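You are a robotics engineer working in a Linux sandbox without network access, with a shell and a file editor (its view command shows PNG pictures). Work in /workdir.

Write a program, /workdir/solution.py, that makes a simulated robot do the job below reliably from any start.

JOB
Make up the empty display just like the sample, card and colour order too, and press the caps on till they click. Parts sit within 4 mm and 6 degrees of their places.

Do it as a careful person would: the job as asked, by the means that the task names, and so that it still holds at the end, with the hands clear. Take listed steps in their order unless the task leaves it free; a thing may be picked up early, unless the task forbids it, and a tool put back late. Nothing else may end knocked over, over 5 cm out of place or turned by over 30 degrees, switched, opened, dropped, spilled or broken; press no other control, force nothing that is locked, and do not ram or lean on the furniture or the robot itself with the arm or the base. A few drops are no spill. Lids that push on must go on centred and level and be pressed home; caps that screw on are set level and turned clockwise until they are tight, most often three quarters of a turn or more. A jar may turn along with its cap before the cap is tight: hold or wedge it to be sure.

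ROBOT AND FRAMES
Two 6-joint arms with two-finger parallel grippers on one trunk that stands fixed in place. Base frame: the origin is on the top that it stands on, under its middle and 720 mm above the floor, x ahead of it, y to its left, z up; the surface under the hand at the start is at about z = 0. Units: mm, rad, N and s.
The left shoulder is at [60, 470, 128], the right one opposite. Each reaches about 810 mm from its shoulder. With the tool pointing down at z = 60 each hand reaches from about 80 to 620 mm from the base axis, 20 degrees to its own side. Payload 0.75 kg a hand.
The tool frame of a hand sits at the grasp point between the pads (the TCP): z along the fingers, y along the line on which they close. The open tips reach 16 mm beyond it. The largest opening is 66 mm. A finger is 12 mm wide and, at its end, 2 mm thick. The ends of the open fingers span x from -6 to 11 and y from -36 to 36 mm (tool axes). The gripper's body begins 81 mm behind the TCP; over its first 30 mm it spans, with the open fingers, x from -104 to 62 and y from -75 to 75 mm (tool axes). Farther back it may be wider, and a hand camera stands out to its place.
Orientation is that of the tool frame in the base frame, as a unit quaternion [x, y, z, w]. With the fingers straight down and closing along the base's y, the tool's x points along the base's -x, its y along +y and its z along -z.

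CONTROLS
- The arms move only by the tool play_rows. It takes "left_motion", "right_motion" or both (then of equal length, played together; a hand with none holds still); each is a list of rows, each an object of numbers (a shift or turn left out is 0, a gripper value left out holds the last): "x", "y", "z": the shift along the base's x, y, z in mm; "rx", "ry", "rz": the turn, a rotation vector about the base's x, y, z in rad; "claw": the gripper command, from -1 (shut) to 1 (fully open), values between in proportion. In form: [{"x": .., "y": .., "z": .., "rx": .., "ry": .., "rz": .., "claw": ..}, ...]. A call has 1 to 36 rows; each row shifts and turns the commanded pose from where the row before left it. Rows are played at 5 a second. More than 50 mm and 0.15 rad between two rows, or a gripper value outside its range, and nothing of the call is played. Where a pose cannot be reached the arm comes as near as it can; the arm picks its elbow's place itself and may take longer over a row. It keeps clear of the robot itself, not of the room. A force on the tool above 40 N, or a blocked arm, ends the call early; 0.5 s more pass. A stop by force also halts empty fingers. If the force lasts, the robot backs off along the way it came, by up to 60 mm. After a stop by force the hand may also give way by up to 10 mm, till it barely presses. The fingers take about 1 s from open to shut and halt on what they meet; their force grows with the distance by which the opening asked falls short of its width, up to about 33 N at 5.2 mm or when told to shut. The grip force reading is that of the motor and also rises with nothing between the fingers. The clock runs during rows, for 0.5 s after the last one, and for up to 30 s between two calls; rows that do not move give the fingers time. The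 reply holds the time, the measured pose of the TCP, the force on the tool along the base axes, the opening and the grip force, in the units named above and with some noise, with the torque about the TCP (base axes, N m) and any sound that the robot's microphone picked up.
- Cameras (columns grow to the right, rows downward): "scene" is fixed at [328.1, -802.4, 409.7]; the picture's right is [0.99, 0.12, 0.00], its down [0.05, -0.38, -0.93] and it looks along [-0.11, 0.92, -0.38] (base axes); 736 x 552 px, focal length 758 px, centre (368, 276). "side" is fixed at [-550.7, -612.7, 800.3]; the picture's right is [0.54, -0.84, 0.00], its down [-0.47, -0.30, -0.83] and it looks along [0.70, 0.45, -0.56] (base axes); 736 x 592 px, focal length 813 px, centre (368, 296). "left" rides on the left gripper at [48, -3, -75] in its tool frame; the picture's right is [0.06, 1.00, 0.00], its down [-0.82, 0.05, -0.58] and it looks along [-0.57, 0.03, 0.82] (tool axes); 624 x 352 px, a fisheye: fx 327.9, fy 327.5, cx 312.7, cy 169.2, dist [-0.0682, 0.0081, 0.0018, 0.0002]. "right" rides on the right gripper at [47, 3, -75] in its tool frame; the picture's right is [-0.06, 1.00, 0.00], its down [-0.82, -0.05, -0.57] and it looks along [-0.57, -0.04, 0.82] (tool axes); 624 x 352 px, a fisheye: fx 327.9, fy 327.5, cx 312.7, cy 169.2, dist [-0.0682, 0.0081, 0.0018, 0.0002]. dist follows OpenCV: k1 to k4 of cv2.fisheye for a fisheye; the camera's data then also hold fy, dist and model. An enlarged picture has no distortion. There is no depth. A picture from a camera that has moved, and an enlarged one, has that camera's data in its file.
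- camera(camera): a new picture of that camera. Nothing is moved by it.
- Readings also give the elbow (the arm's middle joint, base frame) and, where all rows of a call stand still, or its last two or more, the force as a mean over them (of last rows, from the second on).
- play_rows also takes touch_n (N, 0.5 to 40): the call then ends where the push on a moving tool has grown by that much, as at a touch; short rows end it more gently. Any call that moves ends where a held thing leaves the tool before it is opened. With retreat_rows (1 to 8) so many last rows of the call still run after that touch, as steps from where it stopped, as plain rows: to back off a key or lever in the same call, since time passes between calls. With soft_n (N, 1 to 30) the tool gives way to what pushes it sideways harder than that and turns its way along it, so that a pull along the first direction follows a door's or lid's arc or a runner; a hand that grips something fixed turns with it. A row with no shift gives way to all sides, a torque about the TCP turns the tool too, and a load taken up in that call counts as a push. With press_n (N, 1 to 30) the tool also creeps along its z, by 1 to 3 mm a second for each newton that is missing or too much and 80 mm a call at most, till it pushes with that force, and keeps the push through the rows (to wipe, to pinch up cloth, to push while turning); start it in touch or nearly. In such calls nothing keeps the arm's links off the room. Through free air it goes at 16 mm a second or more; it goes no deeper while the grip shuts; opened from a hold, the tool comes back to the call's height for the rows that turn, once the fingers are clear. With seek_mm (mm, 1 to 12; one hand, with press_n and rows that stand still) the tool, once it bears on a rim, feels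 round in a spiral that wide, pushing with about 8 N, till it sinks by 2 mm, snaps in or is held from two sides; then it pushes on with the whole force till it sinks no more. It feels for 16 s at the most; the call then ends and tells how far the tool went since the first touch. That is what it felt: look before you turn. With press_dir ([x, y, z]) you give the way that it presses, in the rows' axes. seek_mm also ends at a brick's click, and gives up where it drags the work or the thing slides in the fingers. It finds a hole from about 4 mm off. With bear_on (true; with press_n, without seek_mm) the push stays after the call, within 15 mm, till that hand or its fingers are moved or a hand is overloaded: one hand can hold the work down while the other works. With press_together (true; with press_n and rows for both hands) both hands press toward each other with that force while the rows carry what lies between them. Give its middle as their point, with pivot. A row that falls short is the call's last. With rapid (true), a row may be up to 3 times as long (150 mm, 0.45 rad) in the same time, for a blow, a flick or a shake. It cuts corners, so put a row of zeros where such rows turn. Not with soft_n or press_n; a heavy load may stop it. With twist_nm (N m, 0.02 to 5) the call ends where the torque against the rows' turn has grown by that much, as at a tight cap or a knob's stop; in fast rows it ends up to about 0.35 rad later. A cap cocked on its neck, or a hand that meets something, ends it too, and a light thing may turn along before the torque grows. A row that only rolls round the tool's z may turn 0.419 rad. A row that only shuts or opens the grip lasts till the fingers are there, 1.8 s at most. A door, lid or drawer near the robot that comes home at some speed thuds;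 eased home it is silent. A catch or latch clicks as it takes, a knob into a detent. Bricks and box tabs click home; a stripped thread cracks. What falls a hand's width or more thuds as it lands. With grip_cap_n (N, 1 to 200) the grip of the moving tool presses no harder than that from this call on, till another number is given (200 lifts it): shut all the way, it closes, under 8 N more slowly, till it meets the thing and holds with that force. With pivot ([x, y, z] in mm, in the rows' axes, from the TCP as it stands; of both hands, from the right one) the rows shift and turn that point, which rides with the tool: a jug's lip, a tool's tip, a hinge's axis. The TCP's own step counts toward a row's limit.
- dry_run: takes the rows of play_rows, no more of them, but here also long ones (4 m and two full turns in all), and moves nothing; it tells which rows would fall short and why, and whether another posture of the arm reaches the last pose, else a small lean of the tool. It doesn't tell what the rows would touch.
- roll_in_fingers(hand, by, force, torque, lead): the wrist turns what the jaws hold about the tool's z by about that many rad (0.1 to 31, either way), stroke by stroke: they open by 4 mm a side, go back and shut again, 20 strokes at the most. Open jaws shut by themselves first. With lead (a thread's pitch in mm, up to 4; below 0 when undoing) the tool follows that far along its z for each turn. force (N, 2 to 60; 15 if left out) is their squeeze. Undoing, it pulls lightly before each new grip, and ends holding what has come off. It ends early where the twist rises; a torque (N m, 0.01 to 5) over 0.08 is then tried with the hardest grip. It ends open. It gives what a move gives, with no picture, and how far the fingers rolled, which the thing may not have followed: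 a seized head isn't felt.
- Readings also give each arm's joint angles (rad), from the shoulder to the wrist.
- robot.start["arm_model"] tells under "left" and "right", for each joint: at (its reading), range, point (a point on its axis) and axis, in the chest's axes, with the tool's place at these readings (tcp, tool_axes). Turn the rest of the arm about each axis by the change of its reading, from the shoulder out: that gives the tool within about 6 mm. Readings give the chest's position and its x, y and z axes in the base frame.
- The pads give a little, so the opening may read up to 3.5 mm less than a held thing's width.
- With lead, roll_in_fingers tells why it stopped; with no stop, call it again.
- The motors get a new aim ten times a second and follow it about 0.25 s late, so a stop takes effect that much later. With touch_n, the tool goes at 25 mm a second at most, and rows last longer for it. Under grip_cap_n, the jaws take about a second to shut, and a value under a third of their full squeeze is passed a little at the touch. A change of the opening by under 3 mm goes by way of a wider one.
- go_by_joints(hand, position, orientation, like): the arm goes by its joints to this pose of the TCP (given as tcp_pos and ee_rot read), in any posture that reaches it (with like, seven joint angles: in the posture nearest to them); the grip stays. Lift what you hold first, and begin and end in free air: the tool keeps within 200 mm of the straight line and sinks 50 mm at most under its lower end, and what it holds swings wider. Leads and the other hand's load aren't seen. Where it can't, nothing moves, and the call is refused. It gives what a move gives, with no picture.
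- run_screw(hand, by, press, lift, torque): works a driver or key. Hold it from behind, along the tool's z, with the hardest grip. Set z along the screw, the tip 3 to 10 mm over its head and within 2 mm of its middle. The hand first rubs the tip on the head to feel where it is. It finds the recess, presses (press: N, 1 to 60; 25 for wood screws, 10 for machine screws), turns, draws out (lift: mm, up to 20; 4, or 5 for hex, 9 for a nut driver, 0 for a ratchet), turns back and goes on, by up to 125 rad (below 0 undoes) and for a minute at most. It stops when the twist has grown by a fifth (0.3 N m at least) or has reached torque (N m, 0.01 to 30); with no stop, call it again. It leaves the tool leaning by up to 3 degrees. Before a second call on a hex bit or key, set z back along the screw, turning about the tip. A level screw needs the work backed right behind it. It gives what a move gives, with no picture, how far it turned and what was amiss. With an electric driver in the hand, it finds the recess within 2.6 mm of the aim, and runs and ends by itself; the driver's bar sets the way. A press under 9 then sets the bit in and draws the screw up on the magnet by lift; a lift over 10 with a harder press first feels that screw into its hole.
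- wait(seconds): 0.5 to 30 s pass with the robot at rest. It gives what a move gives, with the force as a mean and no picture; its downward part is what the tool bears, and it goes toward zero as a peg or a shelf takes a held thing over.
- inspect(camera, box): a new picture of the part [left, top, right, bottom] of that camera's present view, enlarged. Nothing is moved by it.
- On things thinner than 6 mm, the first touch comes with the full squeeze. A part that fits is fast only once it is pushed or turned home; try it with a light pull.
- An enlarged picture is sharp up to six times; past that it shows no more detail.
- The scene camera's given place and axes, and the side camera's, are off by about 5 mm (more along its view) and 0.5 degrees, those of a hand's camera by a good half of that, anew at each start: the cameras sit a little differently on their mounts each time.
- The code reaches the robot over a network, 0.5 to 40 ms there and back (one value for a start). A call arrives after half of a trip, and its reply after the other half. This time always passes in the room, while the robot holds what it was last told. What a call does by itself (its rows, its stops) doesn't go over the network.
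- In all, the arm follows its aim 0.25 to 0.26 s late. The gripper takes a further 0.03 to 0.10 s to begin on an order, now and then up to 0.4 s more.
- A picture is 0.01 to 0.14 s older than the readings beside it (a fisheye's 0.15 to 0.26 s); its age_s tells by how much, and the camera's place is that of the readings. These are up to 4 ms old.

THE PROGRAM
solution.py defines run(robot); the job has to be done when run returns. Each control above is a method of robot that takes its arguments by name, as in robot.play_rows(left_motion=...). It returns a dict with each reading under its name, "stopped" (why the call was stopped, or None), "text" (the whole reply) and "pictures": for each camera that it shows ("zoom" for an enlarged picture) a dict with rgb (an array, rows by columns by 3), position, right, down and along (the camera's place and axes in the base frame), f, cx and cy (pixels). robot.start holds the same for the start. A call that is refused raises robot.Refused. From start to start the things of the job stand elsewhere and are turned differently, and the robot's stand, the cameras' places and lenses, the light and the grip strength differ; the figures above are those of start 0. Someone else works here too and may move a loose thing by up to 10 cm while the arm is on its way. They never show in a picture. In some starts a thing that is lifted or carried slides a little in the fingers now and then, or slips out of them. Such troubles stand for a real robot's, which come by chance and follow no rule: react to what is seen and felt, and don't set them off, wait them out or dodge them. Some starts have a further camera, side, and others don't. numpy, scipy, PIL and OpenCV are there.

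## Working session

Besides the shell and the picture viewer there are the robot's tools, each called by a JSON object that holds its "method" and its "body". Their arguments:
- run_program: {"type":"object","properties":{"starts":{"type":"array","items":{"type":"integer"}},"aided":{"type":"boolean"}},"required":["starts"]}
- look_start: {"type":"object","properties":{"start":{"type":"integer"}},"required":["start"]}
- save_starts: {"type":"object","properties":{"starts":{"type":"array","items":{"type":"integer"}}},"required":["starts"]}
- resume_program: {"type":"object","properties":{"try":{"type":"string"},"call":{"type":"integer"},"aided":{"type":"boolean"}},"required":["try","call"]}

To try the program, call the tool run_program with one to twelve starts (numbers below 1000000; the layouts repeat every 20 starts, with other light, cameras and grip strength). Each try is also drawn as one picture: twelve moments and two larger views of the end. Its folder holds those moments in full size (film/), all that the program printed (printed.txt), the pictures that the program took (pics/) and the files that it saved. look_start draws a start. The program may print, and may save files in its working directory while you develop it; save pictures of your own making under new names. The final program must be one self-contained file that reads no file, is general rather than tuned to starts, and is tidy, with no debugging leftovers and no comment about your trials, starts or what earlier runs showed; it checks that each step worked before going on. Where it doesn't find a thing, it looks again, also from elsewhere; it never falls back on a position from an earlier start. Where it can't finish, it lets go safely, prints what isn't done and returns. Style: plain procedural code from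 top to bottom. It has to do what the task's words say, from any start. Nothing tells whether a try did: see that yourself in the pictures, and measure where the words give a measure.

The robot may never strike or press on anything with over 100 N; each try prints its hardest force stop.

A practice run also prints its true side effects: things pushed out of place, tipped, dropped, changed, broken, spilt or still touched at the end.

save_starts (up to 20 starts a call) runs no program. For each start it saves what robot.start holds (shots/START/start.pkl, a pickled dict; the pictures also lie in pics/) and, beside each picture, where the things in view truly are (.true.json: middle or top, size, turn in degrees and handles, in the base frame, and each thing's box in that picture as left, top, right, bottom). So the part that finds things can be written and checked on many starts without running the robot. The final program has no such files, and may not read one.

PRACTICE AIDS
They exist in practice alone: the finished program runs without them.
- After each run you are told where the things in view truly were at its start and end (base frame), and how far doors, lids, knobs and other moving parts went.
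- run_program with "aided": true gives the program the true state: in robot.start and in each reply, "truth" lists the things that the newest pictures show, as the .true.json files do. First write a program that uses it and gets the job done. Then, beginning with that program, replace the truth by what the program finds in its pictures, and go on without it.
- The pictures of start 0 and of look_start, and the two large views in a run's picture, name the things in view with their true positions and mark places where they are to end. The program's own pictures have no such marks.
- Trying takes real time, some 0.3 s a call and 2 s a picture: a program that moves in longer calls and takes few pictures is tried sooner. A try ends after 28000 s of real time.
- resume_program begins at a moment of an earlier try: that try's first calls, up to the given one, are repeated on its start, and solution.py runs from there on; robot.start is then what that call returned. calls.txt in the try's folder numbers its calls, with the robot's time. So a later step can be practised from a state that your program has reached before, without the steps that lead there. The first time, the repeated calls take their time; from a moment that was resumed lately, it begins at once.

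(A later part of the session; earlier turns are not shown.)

```bash
cd /workdir && wc -l src/*.py && cat build.py && cat src/a_geo.py src/b_shapes.py
```

```text
  149 src/a_geo.py
  158 src/b_shapes.py
  212 src/c_vision.py
  135 src/d_find.py
  129 src/e_room.py
  204 src/f_move.py
  120 src/g_survey.py
  128 src/h_plan.py
  320 src/i_work.py
   70 src/j_recover.py
   58 src/y_run.py
   62 src/z_dev.py
 1745 total
"build.py [final] -> solution.py"
import glob,sys
final='final' in sys.argv
src=''.join(open(f).read() for f in sorted(glob.glob('/workdir/src/[a-%s]_*.py'%('y' if final else 'z'))))
if final: src=''.join(l for l in src.splitlines(True) if '#DEV' not in l)
compile(src,'s','exec');open('/workdir/solution.py','w').write(src);print(len(src.splitlines()),'lines')
"""Make up the empty display like the sample: tubes, cones, caps and the header card.

Both hand cameras survey the table, which also calibrates the arms. Each part is then
measured from close by before it is picked, in the fingers, and after it is placed.
Lengths are in mm, angles in rad; a pose is a 4 x 4 matrix.
"""
from contextlib import suppress

import cv2
import numpy as np
from scipy.optimize import least_squares, linear_sum_assignment
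from scipy.spatial.transform import Rotation

HANDS = ('left', 'right')
SIDE = {'left': 1, 'right': -1}
arms = {}
things = {}
job = {}


class Trouble(Exception):
    """A step did not work."""


# ---------------------------------------------------------------- poses and kinematics

UPPER_ARM, FOREARM, HAND = np.array([59.55, 0, 300]), 300., 199.7
JOINT_LOW = np.array([-3.05, -1.81, .04, -3.05, -1.83, -3.05])
JOINT_HIGH = np.array([3.05, 1.22, 3.1, 3.05, 2.19, 3.05])


def other(hand):
    return HANDS[hand == 'left']


def unit(v):
    return v / (np.linalg.norm(v, axis=-1, keepdims=True) + 1e-12)


def pose(R=np.eye(3), p=(0, 0, 0)):
    T = np.zeros(np.broadcast_shapes(np.shape(R)[:-2], np.shape(p)[:-1]) + (4, 4))
    T[..., :3, :3], T[..., :3, 3], T[..., 3, 3] = R, p, 1
    return T


def shift(x=0., y=0., z=0.):
    return pose(p=np.stack(np.broadcast_arrays(x, y, z), -1))


def turn(axis, angle):
    i, j = ('xyz'.index(axis) + np.array([1, 2])) % 3
    T = pose(p=np.zeros(np.shape(angle) + (3,)))
    T[..., i, i] = T[..., j, j] = np.cos(angle)
    T[..., j, i], T[..., i, j] = np.sin(angle), -np.sin(angle)
    return T


def flat(x, y, yaw, z=0.):
    return shift(x, y, z) @ turn('z', yaw)


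def yaw_of(T):
    return np.arctan2(T[..., 1, 0], T[..., 0, 0])


def levelled(T):
    return flat(T[0, 3], T[1, 3], yaw_of(T), T[2, 3])


def inv(T):
    R = np.swapaxes(T[..., :3, :3], -1, -2)
    return pose(R, -(R @ T[..., :3, 3:])[..., 0])


def apply(T, X):
    return np.asarray(X, float) @ np.swapaxes(T[..., :3, :3], -1, -2) + (T[:3, 3] if T.ndim == 2 else T[..., None, :3, 3])


def twist(v):
    v = np.array(v, float)
    return pose(Rotation.from_rotvec(v[..., 3:]).as_matrix(), v[..., :3])


def untwist(T):
    return np.concatenate([T[..., :3, 3], Rotation.from_matrix(T[..., :3, :3]).as_rotvec()], -1)


def shoulder(hand):
    return np.array([60., 470. * SIDE[hand], 128.])


def links(hand, q):
    """Poses of the elbow, the wrist and the tool at these joint angles."""
    q = np.moveaxis(q, -1, 0)
    elbow = pose(p=shoulder(hand)) @ turn('z', q[0]) @ turn('y', q[1]) @ pose(p=UPPER_ARM)
    wrist = elbow @ turn('y', q[2]) @ shift(z=FOREARM)
    return elbow, wrist, wrist @ turn('z', q[3]) @ turn('y', q[4]) @ turn('z', q[5]) @ shift(z=HAND)


def joints(hand, T):
    """Joint angles for a tool pose; out of reach the elbow comes out straight."""
    w = T[..., :3, 3] - T[..., :3, 2] * HAND - shoulder(hand)
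    upper, crook = np.linalg.norm(UPPER_ARM), np.arctan2(UPPER_ARM[0], UPPER_ARM[2])
    bend = np.arccos(np.clip((np.sum(w * w, -1) - upper ** 2 - FOREARM ** 2) / (2 * upper * FOREARM), -1, 1))
    waist = np.arctan2(w[..., 1], w[..., 0])
    lift = (np.arctan2(np.hypot(w[..., 0], w[..., 1]), w[..., 2]) - crook
            - np.arctan2(FOREARM * np.sin(bend), upper + FOREARM * np.cos(bend)))
    M = turn('y', -(lift + bend + crook)) @ turn('z', -waist) @ T
    return np.stack([waist, lift, bend + crook, np.arctan2(M[..., 1, 2], M[..., 0, 2]),
                     np.arccos(np.clip(M[..., 2, 2], -1, 1)), np.arctan2(M[..., 2, 1], -M[..., 2, 0])], -1)


def mirrored(hand, q):
    """The left arm's posture that mirrors one of the right arm's; its readings count the same way."""
    return np.array(q) * [-SIDE[hand], 1, 1, -SIDE[hand], 1, -SIDE[hand]]


def tool_motion(hand, q):
    """How the tool shifts and turns with each joint: 6 joints x 6."""
    T, moved = links(hand, q)[2], links(hand, q + 1e-5 * np.eye(6))[2]
    return np.c_[moved[:, :3, 3] - T[:3, 3], untwist(moved @ inv(T))[:, 3:]] / 1e-5


def fused(hand, q, T):
    """Joint angles that agree both with coarse joint readings and with a reading of the tool's pose."""
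    read, weights = links(hand, q)[2], 1 / np.repeat([.12, .0014], 3)
    miss = np.r_[T[:3, 3] - read[:3, 3], untwist(T @ inv(read))[3:]] * weights
    J = tool_motion(hand, q) * weights
    return q + np.linalg.solve(J @ J.T + np.eye(6) / .0007 ** 2, J @ miss)


def true_tool(hand, q=None, errors=None):
    """Where the tool truly is when the joints read q."""
    q = arms[hand]['q'] if q is None else q
    errors = arms[hand]['errors'] if errors is None else errors
    return pose(p=errors[6:9]) @ links(hand, q + errors[:6])[2]


def true_camera(hand, q=None, errors=None):
    errors = arms[hand]['errors'] if errors is None else errors
    return true_tool(hand, q, errors) @ arms[hand]['mount'] @ twist(errors[9:])


def joints_for(hand, T):
    """What the joints must read for the tool to be truly at T."""
    errors = arms[hand]['errors']
    return joints(hand, pose(p=-errors[6:9]) @ T) - errors[:6]


# ---------------------------------------------------------------- the things of the job

# A tint is the way the colour changes across an edge from the outside in.
ANY, WARM, DARK, MILKY = (0, 0, 0), (.7, 0, -.7), (-.6, -.6, -.5), (0, .2, 1)
TINTS = {'brown': WARM, 'pink': (.7, -.7, .1), 'white': (.4, .5, .75), 'green': (-.7, .7, -.1)}
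HOLES = [(x, -16.) for x in (-69., -23., 23., 69.)]
SLOT_Y, BLOCK_TOP = 28., 34.
RACK_PLACES = [(-25., 25.), (-25., -25.), (25., 25.), (25., -25.)]
TUBE_LENGTH, CONE_LENGTH, CAP_HEIGHT, CARD_HEIGHT = 94., 84., 16., 145.


def box(length, width, z0, z1, tint, y=0.):
    """A solid; like a rod it is also kept as a hull, the points x with normals @ x <= limits."""
    mid, half = np.array([0, y, (z0 + z1) / 2]), np.array([length, width, z1 - z0]) / 2
    normals = np.r_[np.eye(3), -np.eye(3)]
    return dict(form='box', mid=mid, half=half, tint=tint, clear=False, hull=(normals, normals @ mid + np.tile(half, 2)))


def rod(z, r, tint, at=(0., 0.), clear=False):
    """A round, upright solid with the radii r at the heights z."""
    angles = np.arange(12) * np.pi / 6
    around = np.c_[np.cos(angles), np.sin(angles)]
    hull = np.r_[np.c_[around, 0 * angles], [[0, 0, 1], [0, 0, -1]]], np.r_[around @ at + np.max(r), z[-1], -z[0]]
    return dict(form='rod', at=np.array(at), z=np.array(z, float), r=r * np.ones(len(z)), tint=tint, clear=clear, hull=hull)


def disc(z, r, tint, at=(0., 0.)):
    return dict(form='disc', at=np.array(at), z=z, r=r, tint=tint)


def patch(mid, u, v, tint):
    """A flat rectangle with half sides u and v that is seen from the side of u x v."""
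    return dict(form='patch', mid=np.array(mid, float), u=np.array(u, float), v=np.array(v, float), tint=tint)


SHAPES = {
    'block': [box(200, 85, 2.3, BLOCK_TOP, WARM), patch((0, SLOT_Y, BLOCK_TOP), (60.7, 0, 0), (0, 1.7, 0), DARK)]
             + [disc(BLOCK_TOP, 11.2, DARK, at) for at in HOLES],
    'sample': [box(200, 85, 1, BLOCK_TOP, WARM), box(120, 2, BLOCK_TOP, 153, ANY, SLOT_Y)]
              + [rod((BLOCK_TOP, 87), 11, None, at) for at in HOLES] + [rod((87, 103), 13, ANY, at) for at in HOLES],
    'tube rack': [box(95, 95, .8, 30, ANY)] + [disc(30, 11.7, ANY, at) for at in RACK_PLACES],
    'cone rack': [box(90, 90, .4, 28, WARM)],
    'holder': [box(140, 50, 1, 24, WARM)],
    'card': [dict(box(120, 2, 0, CARD_HEIGHT, ANY), hull=box(122, 6, 0, CARD_HEIGHT, ANY)['hull'])],
    'tube': [rod((0, 2, TUBE_LENGTH), (8.6, 10.8, 10.8), MILKY, clear=True), disc(TUBE_LENGTH, 8.65, ANY), disc(4, 8.4, MILKY)],
    'cone': [rod((0, CONE_LENGTH), (3, 6), ANY)],
    'cap': [rod((0, CAP_HEIGHT), 13, ANY)],
}
SIZES = {'block': 120, 'sample': 175, 'tube rack': 80, 'cone rack': 75, 'holder': 85, 'card': 165, 'tube': 100, 'cone': 90, 'cap': 25}


def shapes_of(kind, colour=None):
    """The shapes of a thing; the outline of a cone or cap takes its colour."""
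    return [dict(SHAPES[kind][0], tint=TINTS[colour])] if colour else SHAPES[kind]


def new_thing(name, kind, T, on=None, colour=None):
    return dict(name=name, kind=kind, shapes=shapes_of(kind, colour), T=T, on=on, colour=colour)


def add_thing(name, kind, T, on=None, colour=None):
    things[name] = new_thing(name, kind, T, on, colour)
    return things[name]


def place_thing(name, T):
    """Give a thing a new pose and take along what stands in or on it."""
    change = T @ inv(things[name]['T'])
    for rider in things.values():
        if rider['on'] == name:
            place_thing(rider['name'], change @ rider['T'])
    things[name]['T'] = pose(Rotation.from_matrix(T[:3, :3]).as_matrix(), T[:3, 3])


def family(name):
    """A thing and all that stands in or on it."""
    return [name] + [member for rider in things.values() if rider['on'] == name for member in family(rider['name'])]


def root_of(name):
    """The thing on the table that carries this one."""
    return root_of(things[name]['on']) if things[name]['on'] else name


def line(a, b, inward, tint, gap):
    length = np.linalg.norm(b - a)
    rows = np.tile([*a, *(b - a) / length, *inward, *tint], (max(2, int(length / gap)), 1))
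    rows[:, :3] += (b - a) * ((np.arange(len(rows)) + .5) / len(rows))[:, None]
    return rows


def ring(at, z, r, tint, gap):
    rows = np.tile([*at, z, 0., 0, 0, 0, 0, 0, *tint], (int(min(max(9 * r / gap, 12), 60)), 1))
    angles = np.arange(len(rows)) * 2 * np.pi / len(rows)
    out = np.array([np.cos(angles), np.sin(angles)]).T
    rows[:, :2] += r * out
    rows[:, 3:5], rows[:, 6:8] = out[:, ::-1] * [-1, 1], -out
    return rows


def outline(shape, eye, gap):
    """Samples of a shape's edges as seen from eye: rows of point, tangent, inward direction and tint."""
    rows, tint, form = [np.zeros((0, 12))], shape['tint'], shape['form']
    if tint is None:
        return rows[0]
    if form == 'box':
        e, half, axes = eye - shape['mid'], shape['half'], np.eye(3)
        for k in np.flatnonzero(half > 3):
            i, j = (k + 1) % 3, (k + 2) % 3
            for a, b in ((1, 1), (1, -1), (-1, 1), (-1, -1)):
                faces = int(a * e[i] > half[i]) + int(b * e[j] > half[j])
                if faces == 1 or faces == 2 and half.min() > 3:
                    mid, along = shape['mid'] + half * (a * axes[i] + b * axes[j]), half[k] * axes[k]
                    rows.append(line(mid - along, mid + along, -a * axes[i] - b * axes[j], tint if faces == 1 else ANY, gap))
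    elif form == 'line':
        rows.append(line(*shape['ends'], shape['inward'], tint, gap))
    elif form == 'disc' and eye[2] > shape['z']:
        rows.append(ring(shape['at'], shape['z'], shape['r'], tint, gap))
    elif form == 'patch' and np.cross(shape['u'], shape['v']) @ (eye - shape['mid']) > 0:
        mid, u, v = shape['mid'], shape['u'], shape['v']
        for a, b in ((u, v), (u, -v), (v, u), (v, -u)):
            rows.append(line(mid + b - a, mid + b + a, -unit(b), tint, gap))
    elif form == 'rod':
        z, r, at = shape['z'], shape['r'], shape['at']
        e = eye[:2] - at
        # Each stretch faces the eye where the cosine of the angle round the axis is above its graze.
        graze = (r[:-1] + np.diff(r) * (eye[2] - z[:-1]) / np.diff(z)) / (np.linalg.norm(e) + 1e-9)
        for k in np.flatnonzero((abs(graze) < 1) & (np.diff(z) > 5)):
            for angle in np.arctan2(e[1], e[0]) + np.arccos(graze[k]) * np.array([-1, 1]):
                out = np.array([np.cos(angle), np.sin(angle), 0])
                rows.append(line(out * r[k] + np.r_[at, z[k]], out * r[k + 1] + np.r_[at, z[k + 1]], -out, tint, gap))
        graze = np.r_[-2 if eye[2] < z[0] else 2, graze, -2 if eye[2] > z[-1] else 2]
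        for k in range(len(z)):
            rim = ring(at, z[k], r[k], tint, gap)
            below, above = -rim[:, 6:8] @ unit(e) > graze[k:k + 2, None]
            rim[below == above, 9:] = 0
            rows.append(rim[(below != above) | (below & (k in (0, len(z) - 1)))])
    return np.vstack(rows)


def finger_hull(side, opening):
    normals = np.array([[0, -side, 0], [0, side, .42], [0, side, 0], [1, 0, .47], [-1, 0, .47],
                        [1, 0, 0], [-1, 0, 0], [0, 0, 1], [0, 0, -1]], float)
    return normals, np.array([-opening / 2, opening / 2 + 9.5, opening / 2 + 24, 16, 11, 30, 30, 17, 65])


def blocked(eye, X, hull, margin):
    """Which lines of sight from eye to the points X pass through a hull."""
    normals, limits = hull
    rate = normals @ (X - eye).T + 1e-12
    t = (limits + margin - normals @ eye)[:, None] / rate
    return np.where(rate < 0, t, 0).max(0) < np.where(rate > 0, t, 1).min(0, initial=1)


def solids(thing):
    return [s for s in thing['shapes'] if 'hull' in s]
```

```bash
cd /workdir && cat src/c_vision.py src/d_find.py
```

```text
# ---------------------------------------------------------------- fitting shapes to pictures

WIDE = (80, 0, 544, 352)


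def camera_pose(picture):
    axes = np.array([picture['right'], picture['down'], picture['along']], float).T
    return pose(Rotation.from_matrix(axes).as_matrix(), picture['position'])


def make_view(hand, picture):
    """A hand camera's picture with the calibrated camera pose and the grippers that may show in it."""
    q = fused(hand, arms[hand]['q'], camera_pose(picture) @ inv(arms[hand]['stated mount']))
    return dict(hand=hand, q=q, C=true_camera(hand, q), img=picture['rgb'].astype(np.float32), gradients={}, f=picture['f'],
                centre=np.array([picture['cx'], picture['cy']]), opening=arms[hand]['opening'], robot=rest_of_robot(hand))


def project(view, Y):
    return Y[..., :2] / np.maximum(Y[..., 2:], 1e-3) * view['f'] + view['centre']


def sample(img, uv):
    grid = (uv - .5).astype(np.float32).reshape(len(uv), -1, 2)
    return cv2.remap(img, grid, None, cv2.INTER_LINEAR, borderMode=cv2.BORDER_REPLICATE).reshape(uv.shape[:-1] + (3,))


def in_sight(view, X, skip=None, margin=1.5, through_tubes=True):
    """Which points lie in the picture, hidden neither by the camera's own fingers nor by a thing."""
    eye, mount = view['C'][:3, 3], arms[view['hand']]['mount']
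    Y = apply(inv(view['C']), X)
    uv = project(view, Y)
    seen = (Y[:, 2] > 10) & np.all((uv > 5) & (uv < np.array(view['img'].shape[1::-1]) - 5), 1)
    for side in (-1, 1):
        seen[seen] = ~blocked(mount[:3, 3], apply(mount, Y[seen]), finger_hull(side, view['opening']), margin)
    rays = unit(X - eye)
    for thing in things.values():
        to_foot = thing['T'][:3, 3] - eye
        near = seen & (to_foot @ to_foot - (rays @ to_foot) ** 2 < SIZES[thing['kind']] ** 2)
        if thing['name'] != skip and near.any():
            back = inv(thing['T'])
            for shape in solids(thing):
                if not (shape['clear'] and through_tubes):
                    seen[near] &= ~blocked(apply(back, eye), apply(back, X[near]), shape['hull'], margin / 2)
    return seen


def past_robot(view, X):
    """Which points neither the trunk nor the other arm hides."""
    (centres, radii), eye = view['robot'], view['C'][:3, 3]
    rays = X - eye
    reach = ((centres - eye) @ rays.T / np.sum(rays ** 2, 1)).clip(0, 1)
    return np.all(np.linalg.norm(eye + reach[..., None] * rays - centres[:, None], axis=2) > radii[:, None], 0)


def edges(view, thing, T, gap_px):
    """The visible edge samples of a thing at the pose T, in its own frame."""
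    eye = apply(inv(T), view['C'][:3, 3])
    gap = max(.8, gap_px * np.linalg.norm(eye - [0, 0, 25]) / view['f'])
    parts = [outline(shape, eye, gap) for shape in thing['shapes']]
    E, owner = np.vstack(parts), np.repeat(np.arange(len(parts)), [len(part) for part in parts])
    seen = in_sight(view, apply(T, E[:, :3]), thing['name']) & past_robot(view, apply(T, E[:, :3]))
    for k, shape in enumerate(thing['shapes']):
        if k and 'hull' in shape:
            seen &= (owner == k) | ~blocked(eye, E[:, :3], shape['hull'], .5)
    return E[seen]


def in_picture(view, T, E):
    """Places, inward normals and tangents of edge samples in the picture."""
    M = inv(view['C']) @ T
    Y = apply(M, E[:, :3])
    uv = project(view, Y)
    tangent = unit(project(view, Y + .05 * E[:, 3:6] @ M[:3, :3].T) - uv)
    normal = tangent[:, ::-1] * [1, -1]
    inward = project(view, Y + .05 * E[:, 6:9] @ M[:3, :3].T) - uv
    return uv, normal * np.where(np.sum(inward * normal, 1) < 0, -1, 1)[:, None], tangent


def picture_motion(view, T, E, frame):
    """How edge samples move in the picture with a small twist about the frame: samples x 2 x 6."""
    X = apply(inv(frame) @ T, E[:, :3])
    M = inv(view['C']) @ frame
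    Y = apply(M, X)
    G = view['f'] / Y[:, 2, None, None] * (M[:2, :3] - (Y[:, :2] / Y[:, 2:])[:, :, None] * M[2, :3])
    return np.concatenate([G, np.cross(X[:, None], G)], -1)


def nearest_edges(view, T, E, reach):
    """For each sample the best edge point along its normal, the normal and a weight."""
    uv, normal, tangent = in_picture(view, T, E)
    steps = np.arange(-reach - 1.5, reach + 1.6, .5)
    strip = uv[:, None, None] + steps[:, None, None] * normal[:, None, None] + np.array([-1.5, 0, 1.5])[:, None] * tangent[:, None, None]
    colours = sample(view['img'], strip).mean(2)
    change, steps = colours[:, 4:] - colours[:, :-4], steps[2:-2]
    size = np.linalg.norm(change, axis=2)
    right_way = np.einsum('nsc,nc->ns', change, E[:, 9:]) > -.03 * size
    peak = (size[:, 1:-1] >= size[:, :-2]) & (size[:, 1:-1] > size[:, 2:]) & right_way[:, 1:-1]
    score = peak * np.sqrt(size[:, 1:-1]) * np.exp(-.5 * (steps[1:-1] / reach) ** 2)
    k = score.argmax(1) + 1
    a, b, c = (size[np.arange(len(E)), k + d] for d in (-1, 0, 1))
    offset = steps[k] + .25 * np.clip((a - c) / (a - 2 * b + c - 1e-6), -1, 1)
    return uv + offset[:, None] * normal, normal, np.clip((b - 6) / 30, 0, 1) * (score.max(1) > 0)


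def gradients(view, step):
    """The picture's colour gradients on a grid of this step."""
    if step not in view['gradients']:
        small = cv2.GaussianBlur(cv2.resize(view['img'], None, fx=1 / step, fy=1 / step, interpolation=cv2.INTER_AREA), (0, 0), .9)
        both = np.array([cv2.Sobel(small, cv2.CV_32F, *d).transpose(2, 0, 1) / 4 for d in ((1, 0), (0, 1))], np.float16)
        view['gradients'][step] = np.pad(both, ((0, 0), (0, 0), (17, 17), (17, 17)))
    return view['gradients'][step]


def edge_maps(view, T, E, step):
    """Around each sample, on a grid of 33 x 33 steps, how much the picture looks like its edge."""
    uv, normal, _ = in_picture(view, T, E)
    both = gradients(view, step)
    patches = np.array([both[:, :, v + 1:v + 34, u + 1:u + 34] for u, v in (uv / step).astype(int)], np.float32).swapaxes(2, 3).swapaxes(3, 4)
    across = np.einsum('ndvuc,nd->ncuv', patches, normal.astype(np.float32))
    power = np.sum(across ** 2, 1)
    aligned = (power / (np.einsum('ndvuc,ndvuc->nuv', patches, patches) + 1e-3)) ** 2
    return (np.einsum('ncuv,nc->nuv', across, E[:, 9:].astype(np.float32)) >= 0) * aligned ** 2 * power / (power + 40)


def rough_fit(thing, views, T, frame, spread):
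    """The pose near T at which the outline meets the most edges, by a random search."""
    maps, motions = [], []
    for view in views:
        E = edges(view, thing, T, 8)
        E = E[::len(E) * len(views) // 200 + 1]
        if len(E) > 3:
            motion = picture_motion(view, T, E, frame) * spread
            step = 1.5 ** max(0, round(np.log(np.sqrt(np.mean(np.sum(motion ** 2, 2))) / 6) / np.log(1.5)))
            maps.append(edge_maps(view, T, E, step))
            motions.append(motion / step)
    if not maps:
        return T
    maps, motions = np.concatenate(maps), np.concatenate(motions).astype(np.float32)
    random = np.random.default_rng(0)
    guesses = np.zeros((1, 6))
    for width, count in ((1.2, 3000), (.4, 900), (.15, 500), (.06, 300)):
        guesses = np.r_[guesses, guesses[np.arange(count) % len(guesses)] + width * random.normal(size=(count, 6))]
        u, v = ((motions[:, k] @ guesses.T.astype(np.float32) + 16.5).clip(0, 32).astype(np.int32) for k in (0, 1))
        score = maps.take(u * 33 + v + np.arange(len(maps))[:, None] * 33 ** 2).mean(0) - .003 * np.sum(guesses ** 2, 1)
        guesses = guesses[np.argsort(-score)[:30]]
    return frame @ twist(guesses[0] * spread) @ inv(frame) @ T


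def fit(thing, views, spread, frame=None, start=None):
    """Fit a thing's pose to its edges; spread tells how far it may be shifted and turned about the frame.

    Gives the pose, the share of edge samples that were found, their count and the pose's information matrix.
    """
    start = thing['T'] if start is None else start
    frame, spread = start if frame is None else frame, np.array(spread, float)
    T = rough_fit(thing, views, rough_fit(thing, views, start, frame, spread), frame, spread / 4)
    for reach in (5, 3, 2):
        seen = [(view, E, *nearest_edges(view, T, E, reach)) for view in views for E in [edges(view, thing, T, 4)] if len(E)]
        if not seen:
            return dict(T=start, share=0., count=0, information=np.zeros((6, 6)))
        weight = np.concatenate([s[4] for s in seen])
        for scale in reach * np.array([.6, .35, .25, .2]):
            miss = np.concatenate([np.sum((in_picture(view, T, E)[0] - found) * normal, 1) for view, E, found, normal, _ in seen])
            J = np.concatenate([np.einsum('ni,nij->nj', normal, picture_motion(view, T, E, frame)) for view, E, _, normal, _ in seen])
            w = weight / (1 + (miss / scale) ** 2) ** 2 / (3 * scale) ** 2
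            information = J.T @ (J * w[:, None])
            pull = J.T @ (w * miss) + untwist(inv(frame) @ T @ inv(start) @ frame) / spread ** 2
            T = frame @ twist(-np.linalg.solve(information + np.diag(spread ** -2), pull)) @ inv(frame) @ T
    ribbed = thing.get('kind') == 'cap'
    return dict(T=T, share=np.mean((abs(miss) < 1 + .7 * ribbed) & (weight > .1)), count=len(miss), information=information)


# ---------------------------------------------------------------- finding things on the table

CELL = 3.


def colour_terms(rgb):
    """Lightness, warmth and greenness, as logarithms."""
    return np.log(rgb + 12.) @ np.array([[1 / 3, 1, -.5], [1 / 3, 0, 1], [1 / 3, -1, -.5]], np.float32)


def table_colour(view):
    if 'table' not in view:
        x, y = np.meshgrid(np.arange(60, 560, 8.), np.arange(-480, 480, 8.))
        X = np.c_[x.ravel(), y.ravel(), 0 * x.ravel()]
        X = X[in_sight(view, X, margin=6)]
        uv = project(view, apply(inv(view['C']), X)) if len(X) > 50 else np.mgrid[10:600:20, 10:300:20].reshape(2, -1).T
        view['table'] = np.median(colour_terms(sample(view['img'], uv)), 0)
    return view['table']


def colours_at(views, X, skip=None):
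    """The colours of points against the table's, as the median of the views that show them; nan where none does."""
    colours = np.full((len(views), len(X), 3), np.inf, np.float32)
    for row, view in zip(colours, views):
        seen = in_sight(view, X, skip, 4)
        if seen.any():
            uv = project(view, apply(inv(view['C']), X[seen]))
            uv = np.pad(uv, ((0, -len(uv) % 100), (0, 0))).reshape(-1, 100, 2)
            row[seen] = colour_terms(sample(view['img'], uv).reshape(-1, 3)[:seen.sum()]) - table_colour(view)
    count = np.isfinite(colours[:, :, 0]).sum(0)
    colours.sort(0)
    middle = (colours[(count - 1) // 2, np.arange(len(X))] + colours[count // 2, np.arange(len(X))]) / 2
    return np.where(count[:, None] > 0, middle, np.nan)


def top_view(views, z, area, skip=None):
    X = np.moveaxis(np.mgrid[area[0]:area[1]:CELL, area[2]:area[3]:CELL, z:z + 1], 0, -1)[:, :, 0].astype(float)
    return X, colours_at(views, X.reshape(-1, 3), skip).reshape(X.shape)


TABLE = (-10, 730, -540, 480)
# For each thing: the height of its top, its length and width there, and the turns that look different.
FOOTPRINTS = {'block': (34, 200, 85, 2 * np.pi), 'sample': (34, 200, 85, 2 * np.pi), 'cone rack': (28, 90, 90, np.pi / 2),
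              'tube rack': (30, 95, 95, np.pi / 2), 'holder': (24, 140, 44, np.pi), 'cap': (14, 24, 24, .1)}
COLOURS = {'brown': (.3, .7, 0), 'pink': (.7, .25, -.5), 'white': (1., 0, 0), 'green': (.3, -.25, .55)}


def likeness(colours, look):
    """From 0 to 1, how much these colours are what is looked for."""
    light, warm, green = np.moveaxis(np.nan_to_num(colours), -1, 0)
    if look in ('tube rack', 'white'):
        light = light - cv2.medianBlur((light * 80 + 100).clip(0, 255).astype(np.uint8), 61) / 80 + 1.25
        score = np.minimum(light / .45, 2 - np.maximum(abs(warm), abs(green)) / .16)
    elif look == 'pink':
        score = -green / .2 - .4
    elif look == 'green':
        score = green / .2 - .4
    else:
        score = np.minimum(warm / .2 - .5, 2 - abs(green) / .14)
    return score.clip(0, 1).astype(np.float32)


def edge_strength(colours, direction):
    """From 0 to 1, how clearly a top view changes along this direction."""
    gx, gy = (np.nan_to_num(np.gradient(colours, axis=k)) for k in (0, 1))
    along, across = (np.sum((gx * a + gy * b) ** 2, -1) for a, b in (direction, (direction[1], -direction[0])))
    return (along / (along + 4 * across + .002)).astype(np.float32)


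def likely_places(kind, look, views, area, skip=None):
    """The poses at which a patch of the right colour and size lies on the table, best first."""
    z, length, width, period = FOOTPRINTS[kind]
    X, colours = top_view(views, z, area, skip)
    like = likeness(colours, look)
    half = int((np.hypot(length, width) / 2 + 14) / CELL)
    grid = np.moveaxis(np.mgrid[-half:half + 1, -half:half + 1], 0, -1) * CELL
    yaws, scores = np.arange(0, min(period, np.pi), np.pi / 24), []
    for yaw in yaws:
        axes = turn('z', yaw)[:2, :2]
        off = abs(grid @ axes) - [length / 2, width / 2]
        inside, around = off.max(-1) < 0, abs(off.max(-1) - 8.5) < 5.5
        terms = [(like, inside / inside.sum() - around / around.sum())]
        for k in (0, 1) if kind == 'tube rack' else ():
            side = (abs(off[..., k]) < CELL) & (off[..., 1 - k] < 0)
            terms.append((edge_strength(colours, axes[:, k]), side / side.sum()))
        scores.append(sum(cv2.filter2D(image, -1, kernel, borderType=cv2.BORDER_CONSTANT) for image, kernel in terms))
    scores, places = np.array(scores), []
    if 'sample' in things:
        scores[:, apply(inv(things['sample']['T']), X)[..., 1] > 60] = 0
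    for _ in range(3):
        k, i, j = np.unravel_index(scores.argmax(), scores.shape)
        if scores[k, i, j] > .2:
            places += [flat(*X[i, j, :2], yaws[k] + flip) for flip in np.arange(0, period, np.pi)]
        scores[:, np.linalg.norm(X - X[i, j], axis=-1) < width] = 0
    return places


def best_views(views, T, skip=None):
    """The few views that show the surroundings of a place best."""
    around = apply(T, [(x, y, 35) for x in (-40, 0, 40) for y in (-30, 0, 30)])
    return sorted(views, key=lambda view: -in_sight(view, around, skip).mean() / np.linalg.norm(view['C'][:3, 3] - T[:3, 3]))[:5]


def find(name, kind, views, area=TABLE, spread=(6, 6, .5, .003, .003, .06), look=None):
    """Search the views for a thing that stands on the table; gives the best fit or None."""
    hidden_by_card = [box(122, 8, 24, 152, None)] if kind == 'holder' else []
    probe = dict(name=name, kind=kind, shapes=shapes_of(kind, look) + hidden_by_card)
    fits = [fit(probe, best_views(views, T, name), spread, start=T) for T in likely_places(kind, look or kind, views, area, name)]
    best = max(fits, key=lambda f: f['share'] * f['count'] / (f['count'] + 40), default=None)
    return best if best and best['share'] > .4 and best['count'] > 20 else None


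def sighting(view, name, found):
    """A thing's pose against a camera, with the weights of that measurement."""
    M = inv(view['C']) @ found['T']
    across = np.zeros((6, 6))
    across[:3, :3] = across[3:, 3:] = M[:3, :3].T
    across[:3, 3:] = -M[:3, :3].T @ np.cross(np.eye(3), M[:3, 3])
    arm = across @ np.diag(np.repeat([.5, .002], 3) ** 2) @ across.T
    covariance = np.linalg.inv(2 * found['information'] + np.diag(np.repeat([50., .2], 3) ** -2)) + arm
    return dict(view=view, name=name, M=M, weights=np.linalg.cholesky(np.linalg.inv(covariance)).T)


def calibrate(sightings, views):
    """Find the joint offsets of both arms and the places of the things that explain the sightings."""
    names = sorted({s['name'] for s in sightings})
    which = np.array([names.index(s['name']) for s in sightings])
    left = np.array([s['view']['hand'] == 'left' for s in sightings])[:, None, None]
    q, back, weights = (np.array(a) for a in zip(*[(s['view']['q'], inv(s['M']), s['weights']) for s in sightings]))
    spread = np.tile(np.repeat([.04, 1.5, 1., .003], [6, 3, 3, 3]), 2)

    def misses(x):
        C = np.where(left, true_camera('left', q, x[:15]), true_camera('right', q, x[15:30]))
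        miss = np.einsum('nij,nj->ni', weights, untwist(back @ inv(C) @ flat(*x[30:].reshape(-1, 3)[which].T)))
        return np.r_[(miss / (1 + np.sum(miss ** 2, 1, keepdims=True) / 12) ** .33).ravel(), x[:30] / spread]

    places = [np.r_[things[n]['T'][:2, 3], yaw_of(things[n]['T'])] for n in names]
    x = np.concatenate([arms[hand]['errors'] for hand in HANDS] + places)
    x = least_squares(misses, x, x_scale=np.r_[spread, np.tile([10, 10, .05], len(names))], max_nfev=60).x
    arms['left']['errors'], arms['right']['errors'] = x[:15], x[15:30]
    for name, place in zip(names, x[30:].reshape(-1, 3)):
        place_thing(name, flat(*place))
    fitting = np.linalg.norm(misses(x)[:-30].reshape(-1, 6), axis=1) < 3
    for view in views:
        view['C'] = true_camera(view['hand'], view['q'])
        view['trusted'] = any(ok and s['view'] is view for s, ok in zip(sightings, fitting))
    log('calibrated', [int(v['trusted']) for v in views], len(sightings), fitting.sum()) #DEV


def first_calibration(views):
    """Calibrate roughly on the empty block, which each picture is searched for by itself."""
    found = [(view, find('block', 'block', [view], spread=(8, 8, 12, .04, .04, .06))) for view in views]
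    found = [(view, f) for view, f in found if f and f['share'] > .6 and f['count'] > 70]
    if len(found) < 2:
        return False
    marks = np.array([apply(f['T'], [[100, 0, 0], [-100, 0, 0]]).ravel() for _, f in found])
    agree = np.linalg.norm(marks[:, None] - marks, axis=2) < 130
    best = np.argmax(agree @ [f['share'] for _, f in found])
    add_thing('block', 'block', found[best][1]['T'])
    calibrate([sighting(view, 'block', f) for (view, f), ok in zip(found, agree[best]) if ok], views)
    return True


def finer_calibration(views, spread):
    sightings = []
    for view in views:
        for name in FOOTPRINTS:
            if name in things:
                found = fit(things[name], [view], spread)
                if found['share'] > .55 and found['count'] > 40:
                    sightings.append(sighting(view, name, found))
    if sightings:
        calibrate(sightings, views)
```

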